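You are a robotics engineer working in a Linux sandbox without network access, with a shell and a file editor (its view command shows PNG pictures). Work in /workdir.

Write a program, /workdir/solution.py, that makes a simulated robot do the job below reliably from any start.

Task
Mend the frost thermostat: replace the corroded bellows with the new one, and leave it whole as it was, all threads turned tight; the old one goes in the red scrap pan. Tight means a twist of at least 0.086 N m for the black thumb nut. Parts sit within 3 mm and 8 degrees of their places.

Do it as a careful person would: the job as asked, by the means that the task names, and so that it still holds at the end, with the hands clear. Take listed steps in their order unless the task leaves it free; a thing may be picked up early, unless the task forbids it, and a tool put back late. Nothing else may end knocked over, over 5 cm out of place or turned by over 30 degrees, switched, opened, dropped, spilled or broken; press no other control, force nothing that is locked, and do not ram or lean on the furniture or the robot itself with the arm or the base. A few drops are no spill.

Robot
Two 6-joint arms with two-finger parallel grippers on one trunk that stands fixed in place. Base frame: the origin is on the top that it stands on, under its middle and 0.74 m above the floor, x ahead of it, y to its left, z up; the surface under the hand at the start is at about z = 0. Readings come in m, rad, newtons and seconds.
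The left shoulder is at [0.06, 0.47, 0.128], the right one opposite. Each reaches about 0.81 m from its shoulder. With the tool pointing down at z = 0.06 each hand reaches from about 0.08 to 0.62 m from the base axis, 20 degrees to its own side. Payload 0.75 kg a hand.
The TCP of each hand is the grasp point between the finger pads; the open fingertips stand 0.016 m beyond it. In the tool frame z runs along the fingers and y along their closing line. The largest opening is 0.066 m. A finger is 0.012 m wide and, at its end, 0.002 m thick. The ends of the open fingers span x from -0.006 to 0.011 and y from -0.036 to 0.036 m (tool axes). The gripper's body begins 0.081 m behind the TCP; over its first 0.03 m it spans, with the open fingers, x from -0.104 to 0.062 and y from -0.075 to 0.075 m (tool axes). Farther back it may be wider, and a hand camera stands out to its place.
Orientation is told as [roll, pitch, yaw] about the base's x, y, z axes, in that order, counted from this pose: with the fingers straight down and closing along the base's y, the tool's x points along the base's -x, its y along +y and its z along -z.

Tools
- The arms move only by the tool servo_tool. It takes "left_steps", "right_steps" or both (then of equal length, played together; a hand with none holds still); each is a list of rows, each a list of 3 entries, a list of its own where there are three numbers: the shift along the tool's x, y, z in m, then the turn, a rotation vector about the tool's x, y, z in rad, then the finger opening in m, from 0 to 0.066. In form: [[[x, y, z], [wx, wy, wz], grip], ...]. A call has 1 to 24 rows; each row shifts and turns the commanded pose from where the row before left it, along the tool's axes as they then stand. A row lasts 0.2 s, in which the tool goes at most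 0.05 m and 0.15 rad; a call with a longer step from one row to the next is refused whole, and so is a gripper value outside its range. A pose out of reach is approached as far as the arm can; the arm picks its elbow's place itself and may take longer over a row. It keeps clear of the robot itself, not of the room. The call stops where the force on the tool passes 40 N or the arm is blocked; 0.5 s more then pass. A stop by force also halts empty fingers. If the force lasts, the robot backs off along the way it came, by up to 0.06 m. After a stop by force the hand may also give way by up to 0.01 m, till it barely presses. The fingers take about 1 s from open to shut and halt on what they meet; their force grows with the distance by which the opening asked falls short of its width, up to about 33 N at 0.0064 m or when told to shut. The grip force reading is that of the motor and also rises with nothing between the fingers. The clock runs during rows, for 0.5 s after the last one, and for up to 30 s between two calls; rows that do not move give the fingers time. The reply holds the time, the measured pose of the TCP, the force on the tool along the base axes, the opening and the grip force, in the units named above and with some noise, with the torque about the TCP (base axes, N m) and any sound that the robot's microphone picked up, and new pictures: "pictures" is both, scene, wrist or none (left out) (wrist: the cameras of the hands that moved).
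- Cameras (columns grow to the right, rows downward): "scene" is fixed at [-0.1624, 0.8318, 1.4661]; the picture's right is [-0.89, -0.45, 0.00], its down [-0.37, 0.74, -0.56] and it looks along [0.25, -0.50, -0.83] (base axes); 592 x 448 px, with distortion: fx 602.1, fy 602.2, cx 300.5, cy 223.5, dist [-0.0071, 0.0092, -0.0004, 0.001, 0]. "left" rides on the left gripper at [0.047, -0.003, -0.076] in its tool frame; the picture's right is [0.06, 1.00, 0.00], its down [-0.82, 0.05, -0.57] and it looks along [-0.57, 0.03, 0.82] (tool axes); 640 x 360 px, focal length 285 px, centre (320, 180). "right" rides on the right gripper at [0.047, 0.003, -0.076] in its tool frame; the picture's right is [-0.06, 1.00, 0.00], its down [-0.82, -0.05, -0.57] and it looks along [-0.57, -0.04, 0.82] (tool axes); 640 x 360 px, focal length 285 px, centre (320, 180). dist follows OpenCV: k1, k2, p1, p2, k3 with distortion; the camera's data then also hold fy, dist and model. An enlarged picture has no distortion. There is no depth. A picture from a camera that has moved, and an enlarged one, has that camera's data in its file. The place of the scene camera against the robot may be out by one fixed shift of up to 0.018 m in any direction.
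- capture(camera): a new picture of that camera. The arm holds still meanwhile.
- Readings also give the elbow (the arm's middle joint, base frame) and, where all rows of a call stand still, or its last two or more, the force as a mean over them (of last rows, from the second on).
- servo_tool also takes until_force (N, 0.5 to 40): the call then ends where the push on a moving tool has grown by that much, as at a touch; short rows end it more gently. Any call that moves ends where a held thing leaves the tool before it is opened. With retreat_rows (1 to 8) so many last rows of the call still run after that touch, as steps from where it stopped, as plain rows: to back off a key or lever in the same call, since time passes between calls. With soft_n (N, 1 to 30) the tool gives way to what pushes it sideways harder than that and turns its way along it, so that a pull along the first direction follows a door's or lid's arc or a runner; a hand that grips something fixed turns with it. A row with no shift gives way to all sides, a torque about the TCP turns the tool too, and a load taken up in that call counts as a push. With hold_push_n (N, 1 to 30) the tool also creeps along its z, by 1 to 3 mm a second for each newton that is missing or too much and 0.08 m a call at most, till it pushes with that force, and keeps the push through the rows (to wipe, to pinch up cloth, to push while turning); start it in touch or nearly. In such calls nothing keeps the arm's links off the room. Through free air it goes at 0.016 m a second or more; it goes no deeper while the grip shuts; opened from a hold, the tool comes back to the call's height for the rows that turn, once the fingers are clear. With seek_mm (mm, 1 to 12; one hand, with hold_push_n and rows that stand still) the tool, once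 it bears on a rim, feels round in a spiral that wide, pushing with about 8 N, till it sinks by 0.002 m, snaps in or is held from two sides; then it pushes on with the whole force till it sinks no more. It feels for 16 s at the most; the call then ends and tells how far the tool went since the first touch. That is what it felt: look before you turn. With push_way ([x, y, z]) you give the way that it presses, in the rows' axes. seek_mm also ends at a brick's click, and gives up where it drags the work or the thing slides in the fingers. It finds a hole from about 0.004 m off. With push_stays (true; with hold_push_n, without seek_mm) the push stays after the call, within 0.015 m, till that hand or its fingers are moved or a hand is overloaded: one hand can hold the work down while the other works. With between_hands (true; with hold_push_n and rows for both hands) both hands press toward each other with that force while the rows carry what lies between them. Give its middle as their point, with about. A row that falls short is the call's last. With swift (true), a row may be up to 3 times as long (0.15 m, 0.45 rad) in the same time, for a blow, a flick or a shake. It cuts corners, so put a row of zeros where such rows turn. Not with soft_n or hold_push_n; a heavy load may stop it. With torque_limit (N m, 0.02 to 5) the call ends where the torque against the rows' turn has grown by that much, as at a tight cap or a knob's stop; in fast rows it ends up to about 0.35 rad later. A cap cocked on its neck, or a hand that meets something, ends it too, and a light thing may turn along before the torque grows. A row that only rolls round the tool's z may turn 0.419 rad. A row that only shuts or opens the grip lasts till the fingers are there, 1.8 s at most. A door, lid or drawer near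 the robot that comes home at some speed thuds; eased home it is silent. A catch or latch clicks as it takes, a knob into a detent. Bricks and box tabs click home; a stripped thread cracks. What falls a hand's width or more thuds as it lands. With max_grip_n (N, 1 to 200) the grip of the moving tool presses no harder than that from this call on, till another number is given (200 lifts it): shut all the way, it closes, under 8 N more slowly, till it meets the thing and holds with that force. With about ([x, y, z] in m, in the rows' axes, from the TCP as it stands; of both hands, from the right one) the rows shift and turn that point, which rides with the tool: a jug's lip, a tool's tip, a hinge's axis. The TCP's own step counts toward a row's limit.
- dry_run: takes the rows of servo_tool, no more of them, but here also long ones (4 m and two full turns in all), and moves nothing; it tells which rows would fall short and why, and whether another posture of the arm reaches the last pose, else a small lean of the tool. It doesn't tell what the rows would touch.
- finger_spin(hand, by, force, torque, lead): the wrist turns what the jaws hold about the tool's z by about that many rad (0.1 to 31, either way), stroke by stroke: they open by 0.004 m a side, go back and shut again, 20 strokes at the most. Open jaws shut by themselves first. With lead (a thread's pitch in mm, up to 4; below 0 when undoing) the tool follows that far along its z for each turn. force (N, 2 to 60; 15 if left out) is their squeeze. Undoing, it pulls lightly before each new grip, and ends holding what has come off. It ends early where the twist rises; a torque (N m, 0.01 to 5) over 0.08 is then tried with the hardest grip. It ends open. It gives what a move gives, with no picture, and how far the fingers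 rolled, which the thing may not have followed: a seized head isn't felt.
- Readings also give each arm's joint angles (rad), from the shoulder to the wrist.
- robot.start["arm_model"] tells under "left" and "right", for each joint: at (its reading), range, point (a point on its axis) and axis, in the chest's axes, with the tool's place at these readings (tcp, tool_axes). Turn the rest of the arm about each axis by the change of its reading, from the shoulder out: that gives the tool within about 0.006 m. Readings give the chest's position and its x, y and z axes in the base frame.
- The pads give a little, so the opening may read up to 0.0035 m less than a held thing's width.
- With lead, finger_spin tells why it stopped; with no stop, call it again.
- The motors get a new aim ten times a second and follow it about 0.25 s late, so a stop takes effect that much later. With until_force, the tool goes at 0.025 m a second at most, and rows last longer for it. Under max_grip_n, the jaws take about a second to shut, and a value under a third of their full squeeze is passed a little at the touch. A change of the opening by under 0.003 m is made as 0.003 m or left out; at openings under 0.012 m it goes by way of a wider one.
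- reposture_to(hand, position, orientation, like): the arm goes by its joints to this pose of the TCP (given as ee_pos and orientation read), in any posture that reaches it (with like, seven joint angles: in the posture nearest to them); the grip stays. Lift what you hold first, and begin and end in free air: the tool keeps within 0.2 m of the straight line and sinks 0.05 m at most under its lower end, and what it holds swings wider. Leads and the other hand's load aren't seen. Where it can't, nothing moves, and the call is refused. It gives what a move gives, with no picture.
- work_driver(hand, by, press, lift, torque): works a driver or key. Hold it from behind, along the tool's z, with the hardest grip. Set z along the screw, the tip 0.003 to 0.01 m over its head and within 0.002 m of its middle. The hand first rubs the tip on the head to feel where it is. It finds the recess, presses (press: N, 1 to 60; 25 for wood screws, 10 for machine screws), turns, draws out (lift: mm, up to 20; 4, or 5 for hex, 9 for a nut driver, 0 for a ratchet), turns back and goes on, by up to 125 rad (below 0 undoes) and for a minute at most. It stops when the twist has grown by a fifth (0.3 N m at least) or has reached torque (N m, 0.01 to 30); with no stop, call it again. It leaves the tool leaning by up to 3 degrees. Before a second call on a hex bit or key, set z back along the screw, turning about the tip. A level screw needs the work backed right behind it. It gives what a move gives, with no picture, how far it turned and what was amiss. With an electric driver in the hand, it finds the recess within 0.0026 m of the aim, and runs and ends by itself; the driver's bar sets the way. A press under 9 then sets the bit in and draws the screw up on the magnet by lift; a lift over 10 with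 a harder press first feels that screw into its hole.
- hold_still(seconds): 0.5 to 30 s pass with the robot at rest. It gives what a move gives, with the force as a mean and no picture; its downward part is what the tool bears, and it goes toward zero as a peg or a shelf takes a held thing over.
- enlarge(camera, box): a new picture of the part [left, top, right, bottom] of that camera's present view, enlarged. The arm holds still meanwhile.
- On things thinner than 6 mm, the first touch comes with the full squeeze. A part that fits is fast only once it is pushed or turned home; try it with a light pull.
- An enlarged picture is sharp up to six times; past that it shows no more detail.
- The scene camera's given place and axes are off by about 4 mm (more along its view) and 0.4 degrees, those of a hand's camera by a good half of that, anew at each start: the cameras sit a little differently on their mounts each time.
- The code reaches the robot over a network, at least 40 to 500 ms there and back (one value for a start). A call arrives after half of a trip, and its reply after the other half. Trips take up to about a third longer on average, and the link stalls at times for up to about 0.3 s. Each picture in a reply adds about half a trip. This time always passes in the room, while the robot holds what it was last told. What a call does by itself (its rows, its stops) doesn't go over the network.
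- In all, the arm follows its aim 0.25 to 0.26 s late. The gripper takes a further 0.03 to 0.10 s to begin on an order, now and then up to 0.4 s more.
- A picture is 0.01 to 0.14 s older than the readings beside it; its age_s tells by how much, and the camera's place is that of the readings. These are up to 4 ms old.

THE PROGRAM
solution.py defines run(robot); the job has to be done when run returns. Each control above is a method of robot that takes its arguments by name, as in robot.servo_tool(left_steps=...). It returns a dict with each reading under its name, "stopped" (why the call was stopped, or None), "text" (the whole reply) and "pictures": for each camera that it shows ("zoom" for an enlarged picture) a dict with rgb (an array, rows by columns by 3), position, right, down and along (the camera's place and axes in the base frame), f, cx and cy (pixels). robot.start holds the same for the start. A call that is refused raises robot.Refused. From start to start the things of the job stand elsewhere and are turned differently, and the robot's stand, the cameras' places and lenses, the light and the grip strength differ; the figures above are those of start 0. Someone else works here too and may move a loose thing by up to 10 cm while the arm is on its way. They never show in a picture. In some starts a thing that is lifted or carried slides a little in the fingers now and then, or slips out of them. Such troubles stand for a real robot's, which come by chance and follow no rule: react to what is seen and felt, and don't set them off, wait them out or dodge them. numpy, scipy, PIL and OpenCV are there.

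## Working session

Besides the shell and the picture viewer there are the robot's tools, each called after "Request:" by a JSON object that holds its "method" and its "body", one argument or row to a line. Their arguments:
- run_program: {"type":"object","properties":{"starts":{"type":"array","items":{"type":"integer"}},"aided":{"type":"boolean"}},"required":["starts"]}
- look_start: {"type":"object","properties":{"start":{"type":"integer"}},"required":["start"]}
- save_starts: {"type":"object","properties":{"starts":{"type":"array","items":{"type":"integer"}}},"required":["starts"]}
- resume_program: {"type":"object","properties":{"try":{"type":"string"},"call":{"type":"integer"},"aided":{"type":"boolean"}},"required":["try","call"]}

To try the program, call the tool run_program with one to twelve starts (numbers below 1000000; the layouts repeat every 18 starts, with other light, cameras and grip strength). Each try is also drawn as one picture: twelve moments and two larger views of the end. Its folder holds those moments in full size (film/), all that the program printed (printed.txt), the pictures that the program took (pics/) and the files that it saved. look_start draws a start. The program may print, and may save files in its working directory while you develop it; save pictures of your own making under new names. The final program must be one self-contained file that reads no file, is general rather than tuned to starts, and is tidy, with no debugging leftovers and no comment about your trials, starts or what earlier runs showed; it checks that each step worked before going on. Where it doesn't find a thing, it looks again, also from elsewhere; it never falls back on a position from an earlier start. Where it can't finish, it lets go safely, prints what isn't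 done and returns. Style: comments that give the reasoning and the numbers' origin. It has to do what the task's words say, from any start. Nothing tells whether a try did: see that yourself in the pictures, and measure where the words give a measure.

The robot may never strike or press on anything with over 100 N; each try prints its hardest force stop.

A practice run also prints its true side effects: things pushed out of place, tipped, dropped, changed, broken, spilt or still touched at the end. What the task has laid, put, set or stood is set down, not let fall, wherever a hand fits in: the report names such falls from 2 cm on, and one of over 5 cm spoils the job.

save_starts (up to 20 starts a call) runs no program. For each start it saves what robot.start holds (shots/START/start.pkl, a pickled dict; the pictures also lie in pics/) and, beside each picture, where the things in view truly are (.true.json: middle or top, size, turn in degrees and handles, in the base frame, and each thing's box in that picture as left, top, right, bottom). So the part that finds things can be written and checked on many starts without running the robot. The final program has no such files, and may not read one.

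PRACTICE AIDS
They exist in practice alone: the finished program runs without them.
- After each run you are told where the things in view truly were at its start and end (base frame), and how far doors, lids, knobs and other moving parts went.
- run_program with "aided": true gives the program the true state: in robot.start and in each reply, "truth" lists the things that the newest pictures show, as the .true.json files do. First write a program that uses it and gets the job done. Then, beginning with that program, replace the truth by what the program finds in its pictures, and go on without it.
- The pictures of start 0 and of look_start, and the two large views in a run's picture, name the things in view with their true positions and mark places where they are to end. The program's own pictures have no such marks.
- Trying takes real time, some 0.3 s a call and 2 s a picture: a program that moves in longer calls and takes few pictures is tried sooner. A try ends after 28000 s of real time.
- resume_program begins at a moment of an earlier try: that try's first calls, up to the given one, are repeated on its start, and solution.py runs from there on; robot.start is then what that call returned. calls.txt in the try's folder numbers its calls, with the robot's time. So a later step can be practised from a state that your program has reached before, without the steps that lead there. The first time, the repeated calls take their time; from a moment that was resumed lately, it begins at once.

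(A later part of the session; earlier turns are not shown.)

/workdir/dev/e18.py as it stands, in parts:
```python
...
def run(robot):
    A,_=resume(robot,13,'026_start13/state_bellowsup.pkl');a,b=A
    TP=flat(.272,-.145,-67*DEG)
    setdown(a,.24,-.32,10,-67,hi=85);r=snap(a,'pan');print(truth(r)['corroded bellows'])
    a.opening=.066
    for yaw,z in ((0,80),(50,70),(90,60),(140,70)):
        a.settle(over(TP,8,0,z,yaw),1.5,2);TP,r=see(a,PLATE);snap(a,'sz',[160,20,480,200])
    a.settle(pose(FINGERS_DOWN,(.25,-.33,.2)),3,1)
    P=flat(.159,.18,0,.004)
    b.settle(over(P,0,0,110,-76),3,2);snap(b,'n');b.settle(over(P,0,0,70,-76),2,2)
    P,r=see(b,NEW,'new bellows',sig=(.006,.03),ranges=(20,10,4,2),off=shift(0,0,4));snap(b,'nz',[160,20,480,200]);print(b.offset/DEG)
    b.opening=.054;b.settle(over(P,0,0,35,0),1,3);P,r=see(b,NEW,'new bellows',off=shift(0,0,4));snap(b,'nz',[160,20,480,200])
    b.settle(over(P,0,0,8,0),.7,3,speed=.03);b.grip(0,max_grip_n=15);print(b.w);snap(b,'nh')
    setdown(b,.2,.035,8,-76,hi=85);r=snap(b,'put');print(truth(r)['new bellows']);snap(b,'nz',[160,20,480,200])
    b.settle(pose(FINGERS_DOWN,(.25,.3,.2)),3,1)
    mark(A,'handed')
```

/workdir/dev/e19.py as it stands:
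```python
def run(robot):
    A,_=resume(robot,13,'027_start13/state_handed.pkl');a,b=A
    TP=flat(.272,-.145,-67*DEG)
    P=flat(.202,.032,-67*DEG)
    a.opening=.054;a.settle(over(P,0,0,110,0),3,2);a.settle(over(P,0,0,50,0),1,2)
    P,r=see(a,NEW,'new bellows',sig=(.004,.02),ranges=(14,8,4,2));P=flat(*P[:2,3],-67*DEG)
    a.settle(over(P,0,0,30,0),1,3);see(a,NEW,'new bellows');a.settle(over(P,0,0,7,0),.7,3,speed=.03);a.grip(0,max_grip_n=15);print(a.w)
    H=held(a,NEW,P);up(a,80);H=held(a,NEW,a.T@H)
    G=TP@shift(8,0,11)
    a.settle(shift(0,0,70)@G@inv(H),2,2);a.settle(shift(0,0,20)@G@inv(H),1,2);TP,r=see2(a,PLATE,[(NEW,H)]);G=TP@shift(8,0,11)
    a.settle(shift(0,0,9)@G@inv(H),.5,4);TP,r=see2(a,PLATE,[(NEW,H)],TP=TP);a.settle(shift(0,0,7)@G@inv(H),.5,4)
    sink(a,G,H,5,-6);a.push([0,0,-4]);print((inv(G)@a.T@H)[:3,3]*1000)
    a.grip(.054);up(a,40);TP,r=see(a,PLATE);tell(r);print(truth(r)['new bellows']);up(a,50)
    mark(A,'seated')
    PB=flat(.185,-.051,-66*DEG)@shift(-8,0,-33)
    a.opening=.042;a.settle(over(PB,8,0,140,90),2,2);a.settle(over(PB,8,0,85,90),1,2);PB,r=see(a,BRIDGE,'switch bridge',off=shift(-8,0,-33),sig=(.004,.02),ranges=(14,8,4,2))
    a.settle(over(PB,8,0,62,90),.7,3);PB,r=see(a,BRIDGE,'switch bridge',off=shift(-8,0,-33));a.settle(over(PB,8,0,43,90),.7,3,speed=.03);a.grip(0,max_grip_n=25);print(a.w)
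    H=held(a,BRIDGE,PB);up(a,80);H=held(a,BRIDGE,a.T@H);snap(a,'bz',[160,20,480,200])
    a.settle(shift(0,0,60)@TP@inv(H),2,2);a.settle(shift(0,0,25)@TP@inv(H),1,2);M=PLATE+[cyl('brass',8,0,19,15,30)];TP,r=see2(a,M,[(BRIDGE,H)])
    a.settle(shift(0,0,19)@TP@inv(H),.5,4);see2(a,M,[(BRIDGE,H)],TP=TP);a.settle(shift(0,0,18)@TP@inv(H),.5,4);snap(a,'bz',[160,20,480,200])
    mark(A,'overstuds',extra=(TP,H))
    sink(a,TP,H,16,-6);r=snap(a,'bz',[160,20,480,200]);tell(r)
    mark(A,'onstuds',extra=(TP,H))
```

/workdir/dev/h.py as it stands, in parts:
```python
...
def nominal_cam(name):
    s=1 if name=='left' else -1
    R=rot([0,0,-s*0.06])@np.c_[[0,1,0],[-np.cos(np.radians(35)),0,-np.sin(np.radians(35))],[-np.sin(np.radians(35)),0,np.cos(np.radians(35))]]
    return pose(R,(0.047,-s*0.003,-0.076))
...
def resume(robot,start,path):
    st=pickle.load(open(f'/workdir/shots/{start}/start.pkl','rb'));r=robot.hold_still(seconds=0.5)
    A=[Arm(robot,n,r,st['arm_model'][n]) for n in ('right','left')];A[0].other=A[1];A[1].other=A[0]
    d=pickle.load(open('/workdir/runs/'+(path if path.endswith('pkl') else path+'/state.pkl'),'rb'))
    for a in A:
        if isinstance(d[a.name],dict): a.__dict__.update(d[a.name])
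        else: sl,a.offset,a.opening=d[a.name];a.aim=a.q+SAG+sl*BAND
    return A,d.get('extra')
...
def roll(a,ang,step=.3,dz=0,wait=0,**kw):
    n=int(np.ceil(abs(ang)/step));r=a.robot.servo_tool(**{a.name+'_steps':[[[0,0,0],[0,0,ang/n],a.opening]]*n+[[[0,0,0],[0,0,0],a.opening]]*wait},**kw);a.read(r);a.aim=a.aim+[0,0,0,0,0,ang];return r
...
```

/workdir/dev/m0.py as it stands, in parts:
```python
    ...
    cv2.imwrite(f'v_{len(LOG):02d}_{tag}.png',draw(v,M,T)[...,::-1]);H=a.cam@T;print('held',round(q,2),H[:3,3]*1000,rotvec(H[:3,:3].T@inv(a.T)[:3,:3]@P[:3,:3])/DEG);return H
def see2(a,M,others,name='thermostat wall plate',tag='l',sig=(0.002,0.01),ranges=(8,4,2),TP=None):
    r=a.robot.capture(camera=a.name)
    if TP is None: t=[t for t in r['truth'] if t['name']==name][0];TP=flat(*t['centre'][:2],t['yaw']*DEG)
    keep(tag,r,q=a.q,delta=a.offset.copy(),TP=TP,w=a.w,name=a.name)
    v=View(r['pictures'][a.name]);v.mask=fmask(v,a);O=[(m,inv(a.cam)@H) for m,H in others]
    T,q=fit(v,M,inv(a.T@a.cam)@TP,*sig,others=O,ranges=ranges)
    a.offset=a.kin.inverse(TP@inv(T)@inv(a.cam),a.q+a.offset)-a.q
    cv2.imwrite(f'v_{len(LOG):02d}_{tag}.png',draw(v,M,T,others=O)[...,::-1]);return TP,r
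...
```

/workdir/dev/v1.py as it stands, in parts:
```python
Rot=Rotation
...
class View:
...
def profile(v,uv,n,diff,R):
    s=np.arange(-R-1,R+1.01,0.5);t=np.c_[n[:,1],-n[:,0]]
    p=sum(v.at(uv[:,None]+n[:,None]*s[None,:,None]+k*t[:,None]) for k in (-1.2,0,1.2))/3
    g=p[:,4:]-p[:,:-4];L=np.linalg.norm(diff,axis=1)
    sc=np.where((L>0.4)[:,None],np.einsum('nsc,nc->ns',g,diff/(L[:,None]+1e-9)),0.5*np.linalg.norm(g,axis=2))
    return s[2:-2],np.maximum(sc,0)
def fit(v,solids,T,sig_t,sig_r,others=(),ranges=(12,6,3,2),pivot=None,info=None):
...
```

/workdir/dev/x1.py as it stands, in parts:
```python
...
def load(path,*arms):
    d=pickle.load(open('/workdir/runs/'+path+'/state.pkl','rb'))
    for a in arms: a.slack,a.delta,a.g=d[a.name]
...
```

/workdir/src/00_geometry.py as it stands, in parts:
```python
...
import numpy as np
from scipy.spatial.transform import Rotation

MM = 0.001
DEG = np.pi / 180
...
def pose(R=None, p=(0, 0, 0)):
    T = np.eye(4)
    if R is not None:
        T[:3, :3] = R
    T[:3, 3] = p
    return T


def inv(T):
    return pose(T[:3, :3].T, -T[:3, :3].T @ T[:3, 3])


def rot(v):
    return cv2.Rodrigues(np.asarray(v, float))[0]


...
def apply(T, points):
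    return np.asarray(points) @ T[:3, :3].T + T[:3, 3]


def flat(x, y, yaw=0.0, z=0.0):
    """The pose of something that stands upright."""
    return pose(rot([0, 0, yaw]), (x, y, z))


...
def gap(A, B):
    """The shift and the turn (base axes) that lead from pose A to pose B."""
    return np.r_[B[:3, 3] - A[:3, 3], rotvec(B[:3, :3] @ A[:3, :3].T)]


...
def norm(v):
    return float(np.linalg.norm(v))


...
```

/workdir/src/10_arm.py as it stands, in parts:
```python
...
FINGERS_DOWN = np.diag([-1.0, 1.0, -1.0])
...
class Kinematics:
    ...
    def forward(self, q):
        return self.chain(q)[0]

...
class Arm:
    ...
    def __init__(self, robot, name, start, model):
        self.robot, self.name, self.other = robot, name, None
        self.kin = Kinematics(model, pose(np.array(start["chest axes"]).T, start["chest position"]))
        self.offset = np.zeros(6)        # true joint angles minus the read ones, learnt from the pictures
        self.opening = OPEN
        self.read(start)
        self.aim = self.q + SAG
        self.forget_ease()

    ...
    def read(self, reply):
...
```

```bash
cd /workdir; cat > dev/lay.py <<'EOF'
import json,os,sys,glob
def layout(s):
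    d={}
    for c in ('scene','left','right'):
        j=json.load(open(f'/workdir/shots/{s}/pics/000_{c}.true.json'))
        for t in (j if isinstance(j,list) else j.get('things',j.get('truth'))): d[t['name']]=t
    return d
if __name__=='__main__':
  for s in sorted((int(os.path.basename(p)) for p in glob.glob('/workdir/shots/*')),key=lambda s:(s%18,s)):
    try:d=layout(s)
    except Exception as e: print(s,e);continue
    f=lambda n:('%4d %4d %4d'%(d[n]['centre'][0]*1000,d[n]['centre'][1]*1000,d[n]['yaw']) if n in d else ' '*14)
    print('%3d'%s,'| th',f('vented cover'),'| kn',f('temperature knob'),'| tray',f('spares tray'),'| nb',f('new bellows'),'| pan',f('scrap pan'),'| leaf',f('leaflet'),d.get('leaflet',{}).get('size'))
EOF
python3 dev/lay.py
```

```text
  0 | th  130    6  -73 | kn  132   -2  -73 | tray  194  198 -117 | nb  194  198 -117 | pan  180 -158   83 | leaf  571   20 -109 [0.42, 0.193, 0.265]
 18 | th  130    6  -73 | kn  132   -2  -73 | tray  194  198 -117 | nb  194  198 -117 | pan  180 -158   83 | leaf  571   20 -109 [0.42, 0.193, 0.265]
  1 | th  259 -130  -57 | kn  263 -136  -57 | tray  159   94  -69 | nb  159   94  -69 | pan  290 -320  -90 | leaf  656   24  -97 [0.42, 0.193, 0.265]
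 19 | th  259 -130  -57 | kn  263 -136  -57 | tray  159   94  -69 | nb  159   94  -69 | pan  290 -320  -90 | leaf  656   24  -97 [0.42, 0.193, 0.265]
  2 | th  369   53  -54 | kn  374   46  -54 | tray  159  230 -121 | nb  159  230 -121 | pan  290 -220  -90 | leaf  595   99 -102 [0.42, 0.193, 0.265]
 20 | th  369   53  -54 | kn  374   46  -54 | tray  159  230 -121 | nb  159  230 -121 | pan  290 -220  -90 | leaf  595   99 -102 [0.42, 0.193, 0.265]
  3 | th  317    5  -64 | kn  321   -2  -64 | tray  353  205  -57 | nb  353  205  -57 | pan  290 -320  -90 | leaf  643   56  -91 [0.42, 0.193, 0.265]
 21 | th  317    5  -64 | kn  321   -2  -64 | tray  353  205  -57 | nb  353  205  -57 | pan  290 -320  -90 | leaf  643   56  -91 [0.42, 0.193, 0.265]
  4 | th  346   98 -144 | kn  339   93 -144 | tray  152  178  -85 | nb  152  178  -85 | pan  280  -80  122 | leaf  573  102  -80 [0.42, 0.193, 0.265]
 22 | th  346   98 -144 | kn  339   93 -144 | tray  152  178  -85 | nb  152  178  -85 | pan  280  -80  122 | leaf  573  102  -80 [0.42, 0.193, 0.265]
  5 | th  334   -6  -96 | kn  334  -14  -96 | tray  274  172  -91 | nb  274  172  -91 | pan  290 -270  -90 | leaf  633   96  -93 [0.42, 0.193, 0.265]
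 23 | th  334   -6  -96 | kn  334  -14  -96 | tray  274  172  -91 | nb  274  172  -91 | pan  290 -270  -90 | leaf  633   96  -93 [0.42, 0.193, 0.265]
  6 | th  177  -27   50 | kn  182  -21   50 | tray  116 -241   99 | nb  116 -241   99 | pan   60  270   90 | leaf                None
 24 | th  177  -27   50 | kn  182  -21   50 | tray  116 -241   99 | nb  116 -241   99 | pan   60  270   90 | leaf                None
  7 | th  341  -87  -46 | kn  346  -92  -46 | tray  198   44  -96 | nb  198   44  -96 | pan  170 -135  146 | leaf  559   28  -85 [0.42, 0.193, 0.265]
 25 | th  341  -87  -46 | kn  346  -92  -46 | tray  198   44  -96 | nb  198   44  -96 | pan  170 -135  146 | leaf  559   28  -85 [0.42, 0.193, 0.265]
  8 | th  387   -2 -109 | kn  385   -9 -109 | tray  203  208  -76 | nb  203  208  -76 | pan  290 -270  -90 | leaf  613 -101  -85 [0.42, 0.193, 0.265]
 26 | th  387   -2 -109 | kn  385   -9 -109 | tray  203  208  -76 | nb  203  208  -76 | pan  290 -270  -90 | leaf  613 -101  -85 [0.42, 0.193, 0.265]
  9 | th  125  -53   77 | kn  127  -45   77 | tray  107 -276   69 | nb  107 -276   69 | pan   60  270   90 | leaf                None
 27 | th  125  -53   77 | kn  127  -45   77 | tray  107 -276   69 | nb  107 -276   69 | pan   60  270   90 | leaf                None
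 10 | th   93   49  -87 | kn   93   42  -87 | tray                | nb   -6  287  -57 | pan   40 -270  -90 | leaf  320   82  -74 [0.42, 0.193, 0.265]
 11 | th  303  -76 -116 | kn  299  -83 -116 | tray  255  163  -92 | nb  255  163  -92 | pan  290 -370  -90 | leaf  551 -139 -103 [0.42, 0.193, 0.265]
 29 | th  303  -76 -116 | kn  299  -83 -116 | tray  255  163  -92 | nb  255  163  -92 | pan  290 -370  -90 | leaf  551 -139 -103 [0.42, 0.193, 0.265]
 12 | th  176   23 -116 | kn  173   16 -116 | tray   68  279  -67 | nb   68  279  -67 | pan   90 -220  -90 | leaf  379   -3  -88 [0.42, 0.193, 0.265]
 30 | th  176   23 -116 | kn  173   16 -116 | tray   68  279  -67 | nb   68  279  -67 | pan   90 -220  -90 | leaf  379   -3  -88 [0.42, 0.193, 0.265]
 13 | th  260  -99  -76 | kn  262 -107  -76 | tray                | nb  159  180  -76 | pan  240 -320  -90 | leaf  477  -41  -85 [0.42, 0.193, 0.265]
 31 | th  260  -99  -76 | kn  262 -107  -76 | tray  159  180  -76 | nb  159  180  -76 | pan  240 -320  -90 | leaf  477  -41  -85 [0.42, 0.193, 0.265]
 14 | th  287   75 -112 | kn  284   67 -112 | tray   76  241  -69 | nb   76  241  -69 | pan  140 -170  -90 | leaf  529  179  -92 [0.42, 0.193, 0.265]
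 32 | th  287   75 -112 | kn  284   67 -112 | tray   76  241  -69 | nb   76  241  -69 | pan  140 -170  -90 | leaf  529  179  -92 [0.42, 0.193, 0.265]
 15 | th  244  -35 -137 | kn  238  -41 -137 | tray  190  200 -105 | nb  190  200 -105 | pan  290 -320  -90 | leaf  580 -111  -85 [0.42, 0.193, 0.265]
 33 | th  244  -35 -137 | kn  238  -41 -137 | tray  190  200 -105 | nb  190  200 -105 | pan  290 -320  -90 | leaf  580 -111  -85 [0.42, 0.193, 0.265]
 16 | th  289 -100  -85 | kn  289 -108  -85 | tray  422  217  -54 | nb  422  217  -54 | pan  290 -320  -90 | leaf  589 -123 -109 [0.42, 0.193, 0.265]
 34 | th  289 -100  -85 | kn  289 -108  -85 | tray  422  217  -54 | nb  422  217  -54 | pan  290 -320  -90 | leaf                None
 17 | th  137  -24  168 | kn  129  -22  168 | tray   19 -232  104 | nb                | pan   60  170   90 | leaf                None
 35 | th  137  -24  168 | kn  129  -22  168 | tray   19 -232  104 | nb   19 -232  104 | pan   60  170   90 | leaf                None
```

```bash
cd /workdir; cat > /tmp/a.py <<'EOF'
import pickle,glob,os,numpy as np
exec(open('src/00_geometry.py').read());exec(open('src/10_arm.py').read());exec(open('dev/v1.py').read());exec(open('dev/h.py').read())
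rows={'left':[],'right':[]}
for s in range(36):
    try: st=pickle.load(open(f'shots/{s}/start.pkl','rb'))
    except: continue
    for n in ('left','right'):
        p=st['pictures'][n];T=pose(Rot.from_euler('xyz',st[n+'_orientation']).as_matrix()@FINGERS_DOWN,st[n+'_ee_pos'])
        C=inv(T)@View(p).T;g=gap(nominal_cam(n),C)
        rows[n].append(np.r_[g[:3]*1000,g[3:]/DEG,p['f'],p['cx'],p['cy']])
    if s<3: print({k:v for k,v in st['pictures']['scene'].items() if k!='rgb'},{k:v for k,v in st['pictures']['left'].items() if k!='rgb'})
for n in rows: a=np.array(rows[n]);print(n,a.mean(0),a.std(0));print(a[:6])
EOF
python3 /tmp/a.py
```

```text
{'position': array([-0.16,  0.83,  1.47]), 'right': array([-0.89, -0.45,  0.  ]), 'down': array([-0.37,  0.74, -0.56]), 'along': array([ 0.25, -0.5 , -0.83]), 'f': 602.1, 'cx': 300.5, 'cy': 223.5, 'fy': 602.2, 'dist': array([-0.01,  0.01, -0.  ,  0.  ,  0.  ]), 'model': 'radial', 'age_s': 0.103} {'position': array([0.3 , 0.08, 0.29]), 'right': array([-0.06,  1.  ,  0.01]), 'down': array([0.82, 0.04, 0.57]), 'along': array([ 0.57,  0.04, -0.82]), 'f': 285.3, 'cx': 320.0, 'cy': 180.0, 'age_s': 0.106}
{'position': array([-0.08, -0.52,  0.87]), 'right': array([ 0.8, -0.6,  0. ]), 'down': array([-0.46, -0.61, -0.64]), 'along': array([ 0.39,  0.51, -0.77]), 'f': 602.1, 'cx': 300.5, 'cy': 223.5, 'fy': 602.2, 'dist': array([-0.01,  0.01, -0.  ,  0.  ,  0.  ]), 'model': 'radial', 'age_s': 0.096} {'position': array([ 0.24, -0.01,  0.29]), 'right': array([-0.06,  1.  ,  0.01]), 'down': array([0.82, 0.04, 0.57]), 'along': array([ 0.57,  0.04, -0.82]), 'f': 285.3, 'cx': 320.0, 'cy': 180.0, 'age_s': 0.031}
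{'position': array([-0.27, -0.47,  0.57]), 'right': array([ 0.67, -0.74,  0.  ]), 'down': array([-0.39, -0.35, -0.85]), 'along': array([ 0.63,  0.57, -0.53]), 'f': 586.9, 'cx': 300.5, 'cy': 223.5, 'fy': 587.0, 'dist': array([-0.01,  0.01, -0.  ,  0.  ,  0.  ]), 'model': 'radial', 'age_s': 0.048} {'position': array([0.34, 0.17, 0.29]), 'right': array([-0.06,  1.  ,  0.01]), 'down': array([0.82, 0.04, 0.57]), 'along': array([ 0.56,  0.04, -0.82]), 'f': 285.3, 'cx': 320.0, 'cy': 180.0, 'age_s': 0.052}
left [ -0.03   0.16   0.22   0.01  -0.1   -0.   285.3  320.   180.  ] [0.79 0.78 0.17 0.06 0.06 0.06 0.   0.   0.  ]
[[ -0.58   1.26   0.5   -0.01   0.06  -0.11 285.3  320.   180.  ]
 [ -0.28  -0.53   0.37   0.04  -0.14   0.   285.3  320.   180.  ]
 [ -0.62  -0.62   0.18   0.09   0.05   0.02 285.3  320.   180.  ]
 [ -0.27   1.49   0.4    0.1   -0.14   0.01 285.3  320.   180.  ]
 [  0.87  -0.56   0.01  -0.02  -0.08  -0.09 285.3  320.   180.  ]
 [  1.17  -0.79   0.28  -0.01  -0.18  -0.05 285.3  320.   180.  ]]
right [  0.    -0.12   0.08   0.01  -0.1   -0.01 285.3  320.   180.  ] [0.52 0.68 0.15 0.06 0.06 0.05 0.   0.   0.  ]
[[  0.38   0.64   0.    -0.03   0.01  -0.01 285.3  320.   180.  ]
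 [ -0.37  -0.36   0.22   0.01  -0.08  -0.01 285.3  320.   180.  ]
 [ -0.27  -0.59   0.     0.1   -0.03  -0.03 285.3  320.   180.  ]
 [  0.38   1.02  -0.09   0.07  -0.1   -0.04 285.3  320.   180.  ]
 [  0.38  -1.02   0.19   0.01  -0.15  -0.   285.3  320.   180.  ]
 [ -0.27  -1.23  -0.09  -0.07  -0.12  -0.05 285.3  320.   180.  ]]
```

```bash
cd /workdir; cat > src/20_vision.py <<'EOF'


# ---------------------------------------------------------------- shapes and how they look

# Typical colours in the hand cameras. Only their differences matter, so the light may change.
COLOURS = dict(table=(80, 105, 70), black=(50, 46, 42), grey=(85, 80, 78), white=(205, 195, 175),
               red=(180, 35, 25), green=(25, 135, 45), brass=(195, 145, 45), rust=(85, 62, 40))
NAMES = list(COLOURS)
DULL = len(NAMES)        # mirrors its surroundings or hardly shows: it hides things but gives no edges


def tone(rgb):
    """Brightness and two hues, on a log scale so that shade only shifts the first."""
    r, g, b = np.moveaxis(np.log(np.asarray(rgb, np.float32) + 20), -1, 0)
    return np.stack([(r + g + b) / 3, 1.6 * (r - g), b - (r + g) / 2], -1)


TONES = np.vstack([tone(list(COLOURS.values())), np.zeros(3)])


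class Solid:
    """An upright box or cylinder between two corners (given in mm)."""

    def __init__(self, is_round, colour, low, high):
        self.is_round, self.colour = is_round, NAMES.index(colour) if colour else DULL
        self.low, self.high = np.array(low) * MM, np.array(high) * MM
        self.middle, self.half = (self.low + self.high) / 2, (self.high - self.low) / 2

    def hit(self, eye, rays):
        """How far along each ray it is met (inf if never), and on which face."""
        a, b = (self.low - eye) / rays, (self.high - eye) / rays
        near, far = np.minimum(a, b), np.maximum(a, b)
        if self.is_round:
            c = eye[:2] - self.middle[:2]
            A, B = (rays[:, :2] ** 2).sum(1), rays[:, :2] @ c
            root = np.sqrt(np.maximum(B * B - A * (c @ c - self.half[0] ** 2), 0))
            near[:, :2], far[:, :2] = ((-B - root) / A)[:, None], ((-B + root) / A)[:, None]
        depth = near.max(1)
        return np.where((depth < far.min(1)) & (depth > 0), depth, np.inf), near.argmax(1)

    def outline(self, eye, step):
        """Points along every line that may show as an edge, each with the line's direction."""
        lines, parts = [], []
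        if self.is_round:
            radius, to_eye = self.half[0], eye[:2] - self.middle[:2]
            turns = np.linspace(0, 2 * np.pi, max(10, int(2 * np.pi * radius / step)), endpoint=False)
            ring = np.c_[np.cos(turns), np.sin(turns), 0 * turns]
            for z in (1, -1) if self.half[2] > 0.2 * MM else (1,):
                parts.append(np.c_[self.middle + (ring + [0, 0, z]) * self.half, np.cross([0, 0, 1], ring)])
            if norm(to_eye) > radius:
                for turn in np.arctan2(to_eye[1], to_eye[0]) + np.array([1, -1]) * np.arccos(radius / norm(to_eye)):
                    lines.append(([np.cos(turn), np.sin(turn), 0], 2))
        else:
            lines = [(np.roll([0, u, v], axis), axis) for axis in range(3) for u in (-1, 1) for v in (-1, 1)]
        for centre, axis in lines:
            count, along = int(2 * self.half[axis] / step), np.eye(3)[axis]
            spread = (2 * np.arange(count)[:, None] + 1) / max(count, 1) - 1
            parts.append(np.c_[self.middle + (centre + spread * along) * self.half, np.tile(along, (count, 1))])
        return np.vstack(parts)

    def distance(self, points):
        out = np.abs(points - self.middle)
        if self.is_round:
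            out = np.stack([np.hypot(out[..., 0], out[..., 1]), out[..., 2]], -1) - self.half[1:]
        else:
            out = out - self.half
        return np.linalg.norm(np.maximum(out, 0), axis=-1) + np.minimum(out.max(-1), 0)


def box(colour, x0, x1, y0, y1, z0, z1):
    return Solid(False, colour, (x0, y0, z0), (x1, y1, z1))


def disc(colour, radius, z0, z1, x=0.0, y=0.0):
    return Solid(True, colour, (x - radius, y - radius, z0), (x + radius, y + radius, z1))


def cast(shapes, rays):
    """Depth, colour and face number of what rays from the origin meet among (solids, pose) pairs."""
    depth, colour, face = np.full(len(rays), np.inf), np.zeros(len(rays), int), np.full(len(rays), -1)
    for i, (solids, T) in enumerate(shapes):
        eye, turned = inv(T)[:3, 3], rays @ T[:3, :3] + 1e-12
        for k, solid in enumerate(solids):
            here, side = solid.hit(eye, turned)
            nearer = here < depth
            depth[nearer], colour[nearer], face[nearer] = here[nearer], solid.colour, 4 * (100 * i + k) + side[nearer]
    return depth, colour, face


def twisted(T, twist):
    """A pose after a small shift and turn along its own axes."""
    return T @ pose(rot(twist[3:]), twist[:3])


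class Picture:
    def __init__(self, data):
        rgb, self.f = data["rgb"], data["f"]
        self.centre = np.array([data["cx"], data["cy"]]) - 0.5       # pixel 0 covers 0 to 1
        if "dist" in data:
            K = np.array([[self.f, 0, self.centre[0]], [0, self.f, self.centre[1]], [0, 0, 1]])
            rgb = cv2.undistort(rgb, K, np.asarray(data["dist"], float))
        self.rgb, self.size = rgb, np.array(rgb.shape[1::-1])
        self.tone = tone(cv2.GaussianBlur(rgb.astype(np.float32), (0, 0), 0.6))
        self.hidden = np.zeros(rgb.shape[:2], np.uint8)
        axes = np.c_[data["right"], data["down"], data["along"]]
        self.told = pose(Rotation.from_matrix(axes).as_matrix(), data["position"])

    def pixels(self, points):
        return points[..., :2] / np.maximum(points[..., 2:], 1e-3) * self.f + self.centre

    def rays(self, pixels):
        return np.c_[(pixels - self.centre) / self.f, np.ones(len(pixels))]

    def hide(self, points):
        """Leave out what lies behind the hull of these points (camera axes)."""
        cv2.fillConvexPoly(self.hidden, cv2.convexHull(self.pixels(points).clip(-5000, 5000).astype(np.int32)), 1)

    def shows(self, pixels):
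        u, v = np.moveaxis(np.clip(pixels, 0, self.size - 1).astype(int), -1, 0)
        return ((pixels > 3) & (pixels < self.size - 4)).all(-1) & (self.hidden[v, u] == 0)

    def edges(self, shapes, index):
        """The visible edge points of one shape: place on it, pixel, normal, and the step in tone to expect."""
        solids, T = shapes[index]
        eye = inv(T)[:3, 3]
        step = 3.5 * norm(eye) / self.f
        found = [(k, solid.outline(eye, step)) for k, solid in enumerate(solids) if solid.colour != DULL]
        lines = np.vstack([points for _, points in found])
        owner = 100 * index + np.concatenate([np.full(len(points), k) for k, points in found])
        seen = apply(T, lines[:, :3])
        at = self.pixels(seen)
        along = (self.pixels(apply(T, lines[:, :3] + 1e-4 * lines[:, 3:])) - at) / 1e-4
        length = np.linalg.norm(along, axis=1)
        keep = (seen[:, 2] > 0.02) & self.shows(at) & (length * seen[:, 2] > 0.3 * self.f)
        points, at, owner, seen = lines[keep, :3], at[keep], owner[keep], seen[keep]
        normal = along[keep, ::-1] * [-1, 1] / length[keep, None]
        depth, colour, face = (a.reshape(4, -1) for a in cast(
            shapes, self.rays(np.vstack([at + k * normal for k in (-0.1, 0.1, -1.8, 1.8)]))))
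        keep = ((depth[:2].min(0) > seen[:, 2] - 0.8 * MM) & (face[0] != face[1]) & (face[:2] // 4 == owner).any(0)
                & (colour[:2] == colour[2:]).all(0))
        # Where a mirroring face borders on a coloured one, the edge shows but its step is unknown.
        contrast = (TONES[colour[1]] - TONES[colour[0]]) * (colour[:2] != DULL).all(0)[:, None]
        return points[keep], at[keep], normal[keep], contrast[keep]

    def profiles(self, at, normal, contrast, reach):
        """How strongly the expected step shows across each edge, at every half pixel up to reach."""
        steps = np.arange(-reach - 1, reach + 1.1, 0.5)
        line = at[:, None] + normal[:, None] * steps[:, None]
        tones = 0
        for k in (-1.2, 0, 1.2):
            grid = (line + k * (normal[:, ::-1] * [1, -1])[:, None]).astype(np.float32)
            tones = tones + cv2.remap(self.tone, grid, None, cv2.INTER_LINEAR, borderMode=cv2.BORDER_REPLICATE) / 3
        change, size = tones[:, 4:] - tones[:, :-4], np.linalg.norm(contrast, axis=1)[:, None]
        signed = np.einsum("nsc,nc->ns", change, contrast / (size + 1e-9))
        return steps[2:-2], np.maximum(np.where(size > 0.2, signed, 0.4 * np.linalg.norm(change, axis=2)), 0)

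    def slopes(self, T, points, normal):
        """How many pixels each edge moves along its normal for a twist of the shape."""
        seen = apply(T, points)
        across = np.c_[normal, -(normal * seen[:, :2]).sum(1) / seen[:, 2]] * self.f / seen[:, 2:] @ T[:3, :3]
        return np.c_[across, np.cross(points, across)]


def best_on_grid(J, doubt, steps, strength):
    """Try all values of the three twists that move the edges most, so that no near-by edge misleads the fit."""
    root = np.linalg.cholesky(doubt)
    power, ways = np.linalg.eigh(root.T @ J.T @ J @ root / len(J))
    ranges = [np.linspace(-3.2, 3.2, 2 * min(int(2.2 * np.sqrt(max(p, 0))), 13) + 1) for p in power[-3:]]
    grid = np.stack(np.meshgrid(*[r if len(r) > 1 else [0.0] for r in ranges]), -1).reshape(-1, 3)
    twists = grid @ (root @ ways[:, -3:]).T
    some = np.arange(0, len(J), 1 + len(J) // 200)
    value = cv2.blur(cv2.dilate(strength[some], np.ones((1, 3))), (3, 1))
    index = np.clip((twists @ J[some].T - steps[0]) * 2 + 0.5, 0, len(steps) - 1).astype(int)
    return twists[np.argmax(value[np.arange(len(some)), index].mean(1) - 0.002 * (grid ** 2).sum(1))]


def track(picture, shapes, count, doubt):
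    """Fit the first count shapes to the picture; the others only hide them.

    Returns their twists, the information that the picture gives on these, and for each shape
    how many edge points are in view and what share of them was found.
    """
    twist, prior, reach = np.zeros(6 * count), np.linalg.inv(doubt), None
    for _ in range(4):
        now = [(solids, twisted(T, twist[6 * i:6 * i + 6]) if i < count else T) for i, (solids, T) in enumerate(shapes)]
        found = [picture.edges(now, i) for i in range(count)]
        owner = np.concatenate([np.full(len(edges[0]), i) for i, edges in enumerate(found)])
        if len(owner) < 8:
            return 0 * twist, 0 * doubt, np.zeros(count), np.zeros(count)
        J = block_diag(*[picture.slopes(now[i][1], found[i][0], found[i][2]) for i in range(count)])
        first = reach is None
        reach = int(np.clip(2 + 3 * np.sqrt((J @ doubt * J).sum(1).mean() * 2), 3, 40)) if first else max(2, min(reach // 2, 5))
        _, at, normal, contrast = (np.vstack(column) for column in zip(*found))
        steps, step = picture.profiles(at, normal, contrast, reach)
        strength = step ** 2 / (step ** 2 + 0.1 ** 2) * np.sqrt(np.minimum(step / 0.6, 1))
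        change = best_on_grid(J, doubt, steps, strength.astype(np.float32)) if first and reach > 4 else 0 * twist
        left, middle, right = step[:, :-2], step[:, 1:-1], step[:, 2:]
        places = steps[1:-1] + np.clip(0.25 * (left - right) / np.minimum(left - 2 * middle + right, -1e-9), -0.25, 0.25)
        strength = strength[:, 1:-1] * ((middle >= left) & (middle > right))
        rows, sure = np.arange(len(J)), np.linalg.norm(contrast, axis=1) > 0.2
        for width in np.geomspace(min(0.6 * reach, 2.5), 0.8, 4):
            likely = strength * np.exp(-0.5 * ((places - (J @ change)[:, None]) / width) ** 2)
            best = likely.argmax(1)
            weight = likely[rows, best] / (likely[rows, best] + 0.1)
            weighted = J.T * weight * np.where(sure, 1, 0.3) / (2 * width) ** 2    # neighbours share their errors
            information = weighted @ J
            change = np.linalg.solve(information + prior, weighted @ places[rows, best] - prior @ twist)
        twist = twist + change
    points = np.bincount(owner, sure, count)
    picture.last = found, places[rows, best] - J @ change, weight * np.where(sure, 1, 0.3), J  # DEV
    return twist, information, points, np.bincount(owner, sure * (weight > 0.45), count) / np.maximum(points, 1)
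EOF
sed -i 's/^from scipy.spatial.transform import Rotation/from scipy.linalg import block_diag\nfrom scipy.spatial.transform import Rotation/' src/00_geometry.py
cat > dev/dims.py <<'EOF'
PAR=dict(pl=62.,pw=28.,ph=10.,pz0=0.,tx0=-53.,tx1=-41.,ty=17.,tz=22.,sx=-47.,sy=11.,sr=2.6,sz=23.5,postr=4.,postz=35.,studr=2.5,studz=48.5,
 bl=47.,bw=12.,hr=3.,bz=8.,rx=12.,ry=11.,rz=15.,hexr=5.,hexz=19.,spr=2.8,spz=34.5,tabx=6.,tabw=2.5,taby=15.,tabz=12.,
 nr=7.6,nz=10.,br=19.,bz0=4.,bz1=19.,bossr=3.5,
 cl=62.,cw=28.,cz=47.,chr=5.,lx0=-56.,lx1=-24.,ly=14.,kr=22.,kz=2.5,kbr=15.5,kbz=18.5,kcr=12.,kcz=19.)
def models(P):
    g=type('P',(),P)
    plate=[box('black',-g.pl,g.pl,-g.pw,g.pw,g.pz0,g.ph),box('white',g.tx0,g.tx1,-g.ty,g.ty,g.ph,g.tz)]+[disc('grey',g.sr,g.tz,g.sz,g.sx,k*g.sy) for k in (-1,0,1)]
    for x in (-30,46): plate+=[disc(None,g.postr,10,g.postz-.2,x),disc('white',g.postr,g.postz-.2,g.postz,x),disc('white',g.studr,g.postz,g.studz,x)]
    bridge=[box(None,-g.bl,g.bl,-g.bw,g.bw,2,g.bz-.2),box('white',-g.bl,g.bl,-g.bw,g.bw,g.bz-.2,g.bz),box('red',-g.rx,g.rx,-g.ry,g.ry,g.bz,g.rz),disc('brass',g.hexr,g.rz,g.hexz),disc('brass',g.spr,g.hexz,g.spz)]
    bridge+=[disc('black',g.hr,g.bz,g.bz+.05,x) for x in (-38,38)]+[box('brass',k*g.tabx-g.tabw,k*g.tabx+g.tabw,-g.taby,g.taby,g.tabz-.3,g.tabz) for k in (-1,1)]
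    nut=[disc('black',g.nr,0,g.nz)]
    new=[disc('brass',g.br,g.bz0,g.bz1),disc('brass',g.bossr,g.bz1,21)]
    old=[disc('rust',g.br,g.bz0,g.bz1)]
    cover=[box('white',-g.cl,g.cl,-g.cw,g.cw,0,g.cz),disc('black',g.chr,g.cz,g.cz+.05,8)]
    knob=[disc('grey',g.kr,0,g.kz),disc('grey',g.kbr,g.kz,g.kbz),disc('white',g.kcr,g.kbz,g.kcz)]
    return dict(plate=plate,bridge=bridge,nut=nut,new=new,old=old,cover=cover,knob=knob)
EOF
cat > dev/lib.py <<'EOF'
import pickle,sys,os,glob,json,time
for f in ('00_geometry','10_arm','20_vision'): exec(open(f'/workdir/src/{f}.py').read())
np.set_printoptions(precision=2,suppress=True,linewidth=200)
def nominal_cam(name):
    s=1 if name=='left' else -1;a=35*DEG
    return pose(rot([0,0,-s*0.06])@np.c_[[0,1,0],[-np.cos(a),0,-np.sin(a)],[-np.sin(a),0,np.cos(a)]],(0.047,-s*0.003,-0.076))
def hidefingers(p,name,w):
    for sg in (-1,1):
        P=np.array([[x,sg*(w*500+y),z] for x,y,z in [(11,-1,19),(-5,-1,19),(11,4,19),(-5,4,19),(26,-1,-40),(-18,-1,-40),(26,30,-40),(-18,30,-40)]])*MM
        p.hide(apply(inv(nominal_cam(name)),P))
def overlay(p,shapes,count,sc=2):
    im=cv2.resize(p.rgb,None,fx=sc,fy=sc,interpolation=cv2.INTER_CUBIC)
    for i in range(count):
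        P,at,n,c=p.edges(shapes,i)
        for a,cc in zip(at,c): cv2.circle(im,tuple(np.round(((a+.5)*sc-.5)*16).astype(int)),7*sc,(255,0,255) if norm(cc)>.2 else (0,200,255),-1,cv2.LINE_AA,4)
    return im[...,::-1].copy()
def sheet(ims,cols,path='/tmp/m.png',size=None):
    size=size or ims[0].shape[1::-1];ims=[cv2.resize(i,size,interpolation=cv2.INTER_AREA) for i in ims]
    while len(ims)%cols: ims.append(ims[0]*0)
    cv2.imwrite(path,np.vstack([np.hstack(ims[i:i+cols]) for i in range(0,len(ims),cols)]))
EOF
cat > dev/bundle.py <<'EOF'
exec(open('/workdir/dev/lib.py').read());exec(open('/workdir/dev/dims.py').read())
st=pickle.load(open('/workdir/shots/13/start.pkl','rb'));KIN={n:Kinematics(st['arm_model'][n],pose(np.array(st['chest axes']).T,st['chest position'])) for n in ('left','right')}
NM={'thermostat wall plate':('plate',-24.5),'switch bridge':('bridge',-17.5),'black thumb nut':('nut',-5),'new bellows':('new',-10.5),'corroded bellows':('old',-10.5),'vented cover':('cover',-23.5),'temperature knob':('knob',-9.5)}
def load(run,ids,want):
    L=pickle.load(open(f'/workdir/runs/{run}_start13/log.pkl','rb'));out=[]
    for i in ids:
        tag,r,k=L[i-1];name=k.get('name','right');p=Picture(list(r['pictures'].values())[0]);hidefingers(p,name,k.get('w',.066))
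        C=KIN[name].forward(k['q']+k['delta'])@nominal_cam(name);sh=[]
        for t in r['truth']:
            if t['name'] in NM:
                n,dz=NM[t['name']];sh.append([n,inv(C)@flat(*t['centre'][:2],t['yaw']*DEG,t['centre'][2]+dz*MM)])
        sh=[s for s in sh if s[0] in want]+[s for s in sh if s[0] not in want];cnt=sum(s[0] in want for s in sh)
        if cnt: out.append(dict(p=p,sh=sh,cnt=cnt,tag=f'{run}:{i}',C=C))
    return out
def adj(T):
    R,p=T[:3,:3],T[:3,3];return np.block([[R,np.cross(np.eye(3),p)@R],[0*R,R]])
def doubt(d,common,own):
    T0=d['sh'][0][1];G=np.vstack([adj(inv(T)@T0) for _,T in d['sh'][:d['cnt']]])
    return G@np.diag(np.repeat([common*MM,common*.3*DEG],3)**2)@G.T+np.diag(np.tile(np.repeat([own*MM,own*.5*DEG],3),d['cnt'])**2)
def refit(d,M,common,own):
    sh=[(M[n],T) for n,T in d['sh']];z,H,pts,sc=track(d['p'],sh,d['cnt'],doubt(d,common,own))
    T0=d['sh'][0][1].copy()
    for i in range(d['cnt']): d['sh'][i][1]=twisted(d['sh'][i][1],z[6*i:6*i+6])
    for s in d['sh'][d['cnt']:]: s[1]=d['sh'][0][1]@inv(T0)@s[1]
    d['sc']=sc;d['pts']=pts
def bundle(D,free,P,rounds=5,first=3.):
    for it in range(rounds):
        M=models(P);A=np.eye(len(free))/.7**2;b=np.zeros(len(free));rs=[]
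        Ms=[models({**P,k:P[k]+.1}) for k in free]
        for d in D:
            refit(d,M,first if it==0 else 1.,.6)
            if d['pts'].sum()<8: continue
            found,r,w,J=d['p'].last;Jd=[];o=0
            for i,(pts,at,n,c) in enumerate(found):
                nm=d['sh'][i][0];S=M[nm];Ji=J[o:o+len(pts),6*i:6*i+3];o+=len(pts)
                edge=[]
                for s in S:
                    u=np.abs(pts-s.middle)-s.half
                    if s.is_round: e=np.abs(np.hypot(*(pts-s.middle)[:,:2].T)-s.half[0])+np.maximum(u[:,2],0)
                    else: e=np.sort(np.abs(u),1)[:,:2].sum(1)+np.maximum(u,0).sum(1)
                    edge.append(e+(s.colour==DULL))
                own=np.argmin(edge,0) if len(pts) else np.zeros(0,int);g=lambda S,a:np.array([getattr(s,a) for s in S])[own]
                u=(pts-g(S,'middle'))/g(S,'half')
                Jd.append(np.stack([(Ji*(g(m[nm],'middle')+u*g(m[nm],'half')-pts)).sum(1)/.1 for m in Ms],1))
            Jd=np.vstack(Jd);w=w/1.6**2;Hp=J.T@(J*w[:,None])+np.linalg.inv(doubt(d,5,1.));B=J.T@(Jd*w[:,None])
            K=np.linalg.solve(Hp,B);A+=Jd.T@(Jd*w[:,None])-B.T@K;b+=Jd.T@(w*r)-K.T@(J.T@(w*r));rs.append(np.sqrt((w*r*r).sum()/w.sum()))
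        dx=np.linalg.solve(A,b)
        for k,x in zip(free,dx): P[k]+=x
    print(' '.join(f'{k}={P[k]:.2f}({s:.2f})' for k,s in zip(free,np.sqrt(np.diag(np.linalg.inv(A))))));print('rms',np.array(rs));return P
def show(D,P,cols=3):
    M=models(P);ims=[]
    for d in D:
        im=overlay(d['p'],[(M[n],T) for n,T in d['sh']],d['cnt']);cv2.putText(im,d['tag']+str(d['sc']),(5,25),0,.9,(0,255,255),2);ims.append(im)
    sheet(ims,cols,size=(960,540) if cols==2 else (640,360))
EOF
cat > /tmp/a.py <<'EOF'
exec(open('/workdir/dev/bundle.py').read())
D=load('029',range(1,9),['plate'])+load('027',[3,5,7,9],['plate'])
t=time.time();P=bundle(D,'pl pw ph pz0 tx0 tx1 ty tz sx sy sr sz postr postz studr studz'.split(),dict(PAR),8);print(time.time()-t);show(D,P)
EOF
python3 /tmp/a.py
```

```text
pl=61.16(0.09) pw=27.39(0.04) ph=11.17(0.30) pz0=1.06(0.32) tx0=-51.67(0.09) tx1=-40.12(0.08) ty=16.90(0.04) tz=22.73(0.30) sx=-44.93(0.08) sy=11.00(0.05) sr=2.51(0.04) sz=23.54(0.31) postr=4.63(0.05) postz=33.59(0.33) studr=2.62(0.03) studz=47.40(0.32)
rms [0.5  0.43 0.51 0.45 0.35 0.51 0.54 0.51 0.49 0.41 0.48 0.55]
6.853392839431763
```

View /tmp/m.png

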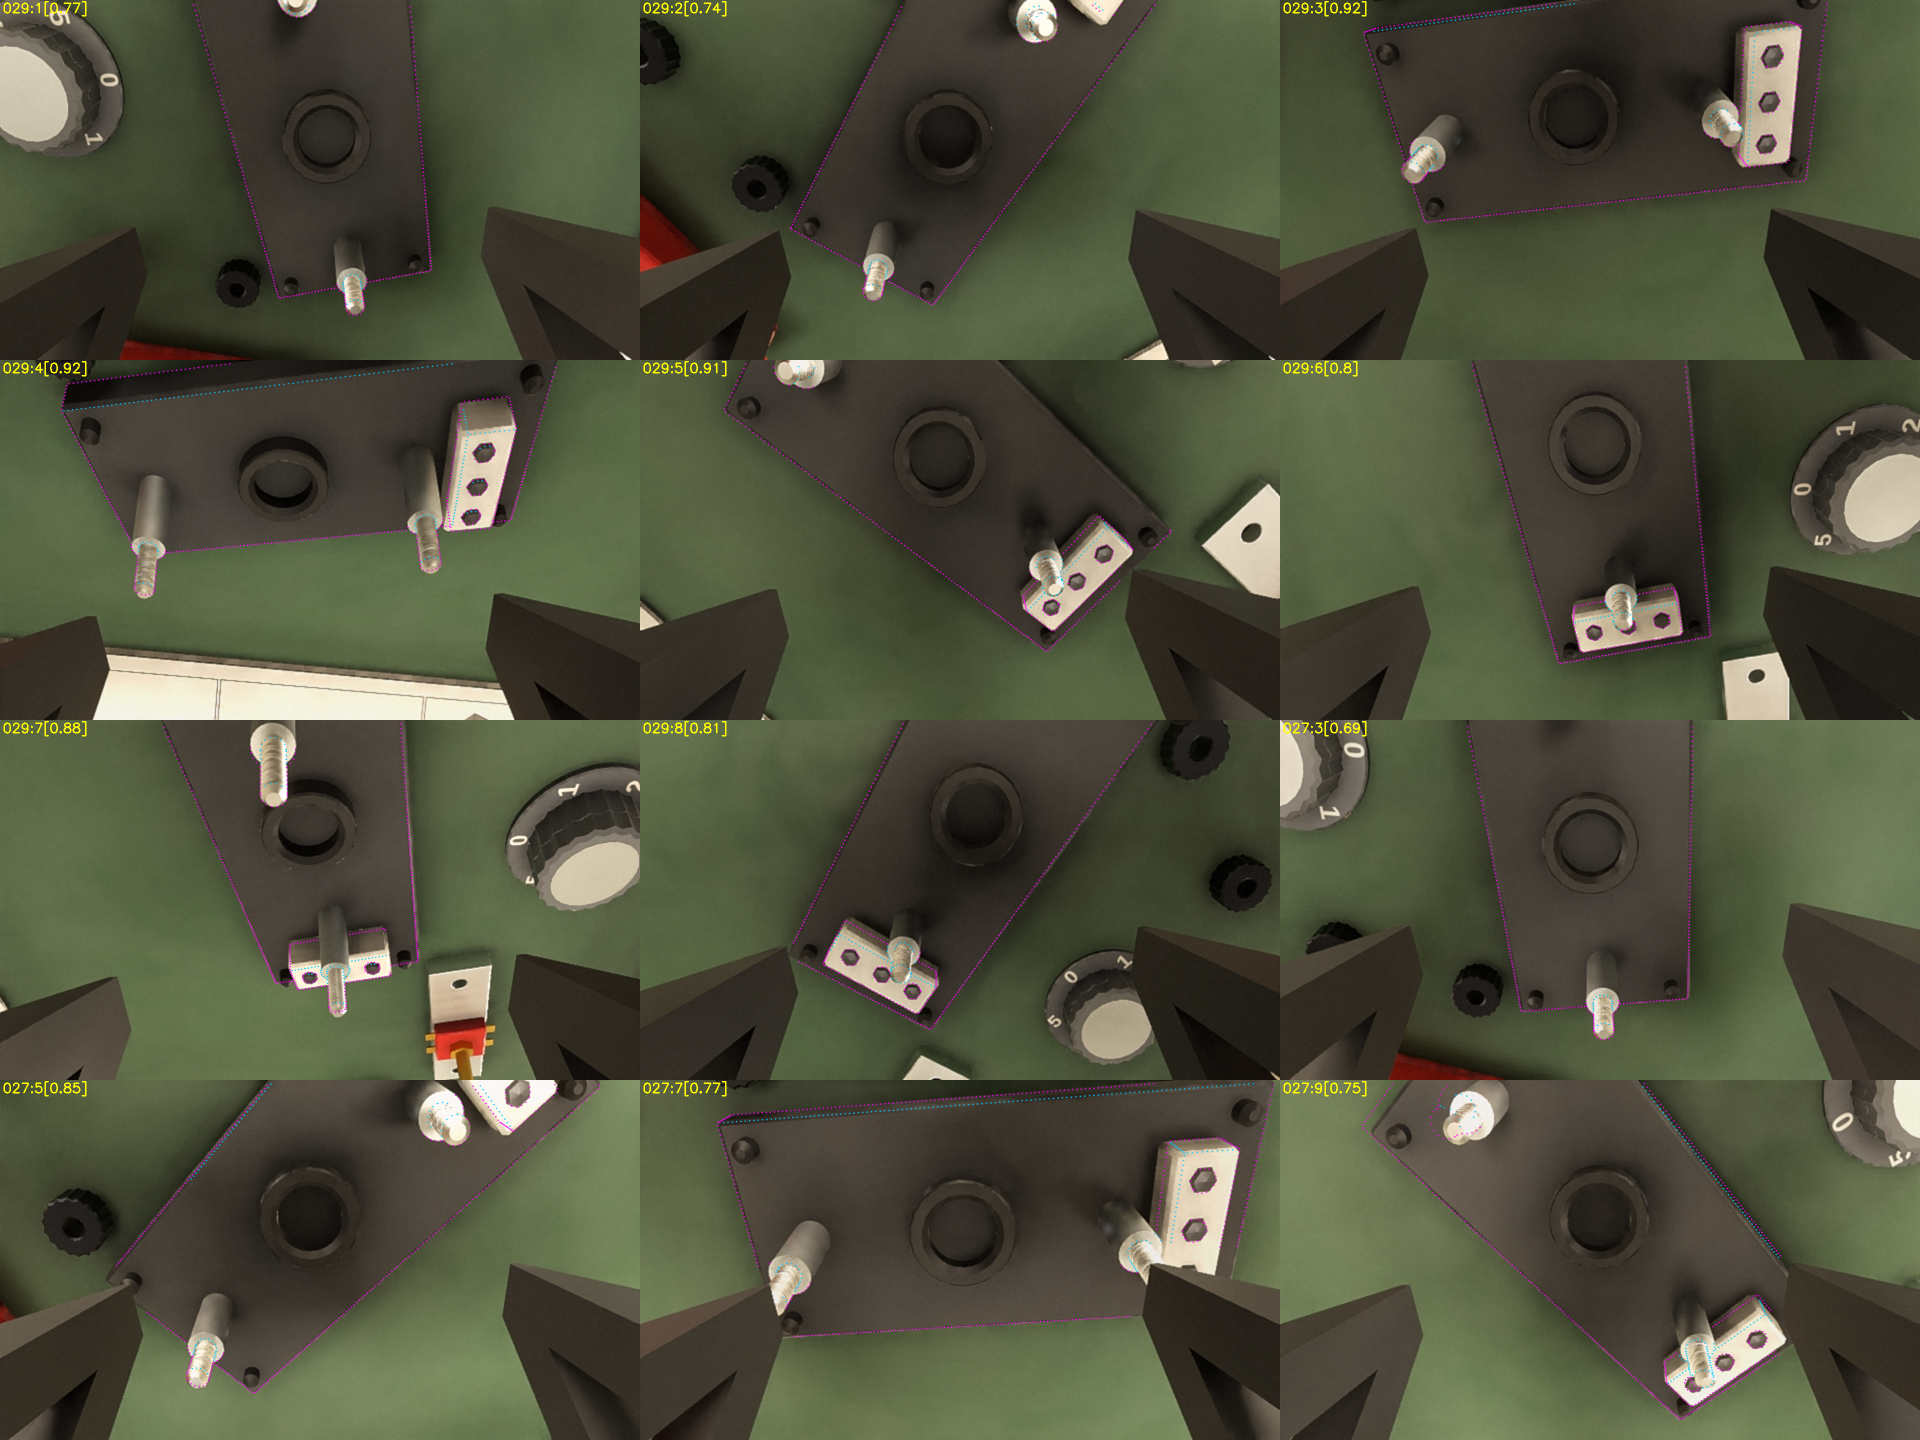

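```bash
cd /workdir; cat > /tmp/a.py <<'EOF'
exec(open('/workdir/dev/bundle.py').read())
P=dict(PAR);P.update(tx0=-51.,tx1=-39.,sx=-45.,postr=4.6,postz=34.,studz=48.,pl=61.7,pw=27.7,tz=22.,sz=23.)
for k in range(2):
    D=load('029',range(1,9),['plate'])+load('027',[3,5,7,9],['plate'])
    P=bundle(D,'pl pw pz0 tx0 tx1 ty tz sx sy sr sz postr postz studr studz'.split(),P,5)
show(D,P)
D=load('027',[2,4,6,8],['plate']);bundle(D,'pl pw tx0 tx1 ty sx sr postr studr'.split(),dict(P),5)
EOF
python3 /tmp/a.py
```

```text
pl=61.29(0.08) pw=27.44(0.04) pz0=0.02(0.19) tx0=-51.66(0.09) tx1=-38.40(0.07) ty=16.85(0.04) tz=21.81(0.11) sx=-44.93(0.08) sy=11.00(0.05) sr=2.54(0.04) sz=22.46(0.16) postr=4.63(0.05) postz=32.62(0.21) studr=2.60(0.03) studz=46.91(0.20)
rms [0.54 0.41 0.49 0.52 0.4  0.54 0.54 0.45 0.53 0.42 0.52 0.39]
pl=61.15(0.08) pw=27.40(0.04) pz0=-0.09(0.19) tx0=-51.65(0.08) tx1=-38.04(0.07) ty=16.84(0.04) tz=21.54(0.11) sx=-44.90(0.08) sy=11.02(0.05) sr=2.52(0.04) sz=22.30(0.16) postr=4.63(0.05) postz=32.42(0.21) studr=2.60(0.03) studz=46.67(0.20)
rms [0.54 0.45 0.5  0.43 0.38 0.51 0.54 0.49 0.53 0.39 0.43 0.47]
pl=61.41(0.21) pw=27.69(0.12) tx0=-51.88(0.24) tx1=-38.00(0.20) ty=16.88(0.17) sx=-44.93(0.22) sr=2.42(0.10) postr=4.72(0.14) studr=2.47(0.14)
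rms [0.5  0.52 0.48 0.44]
```

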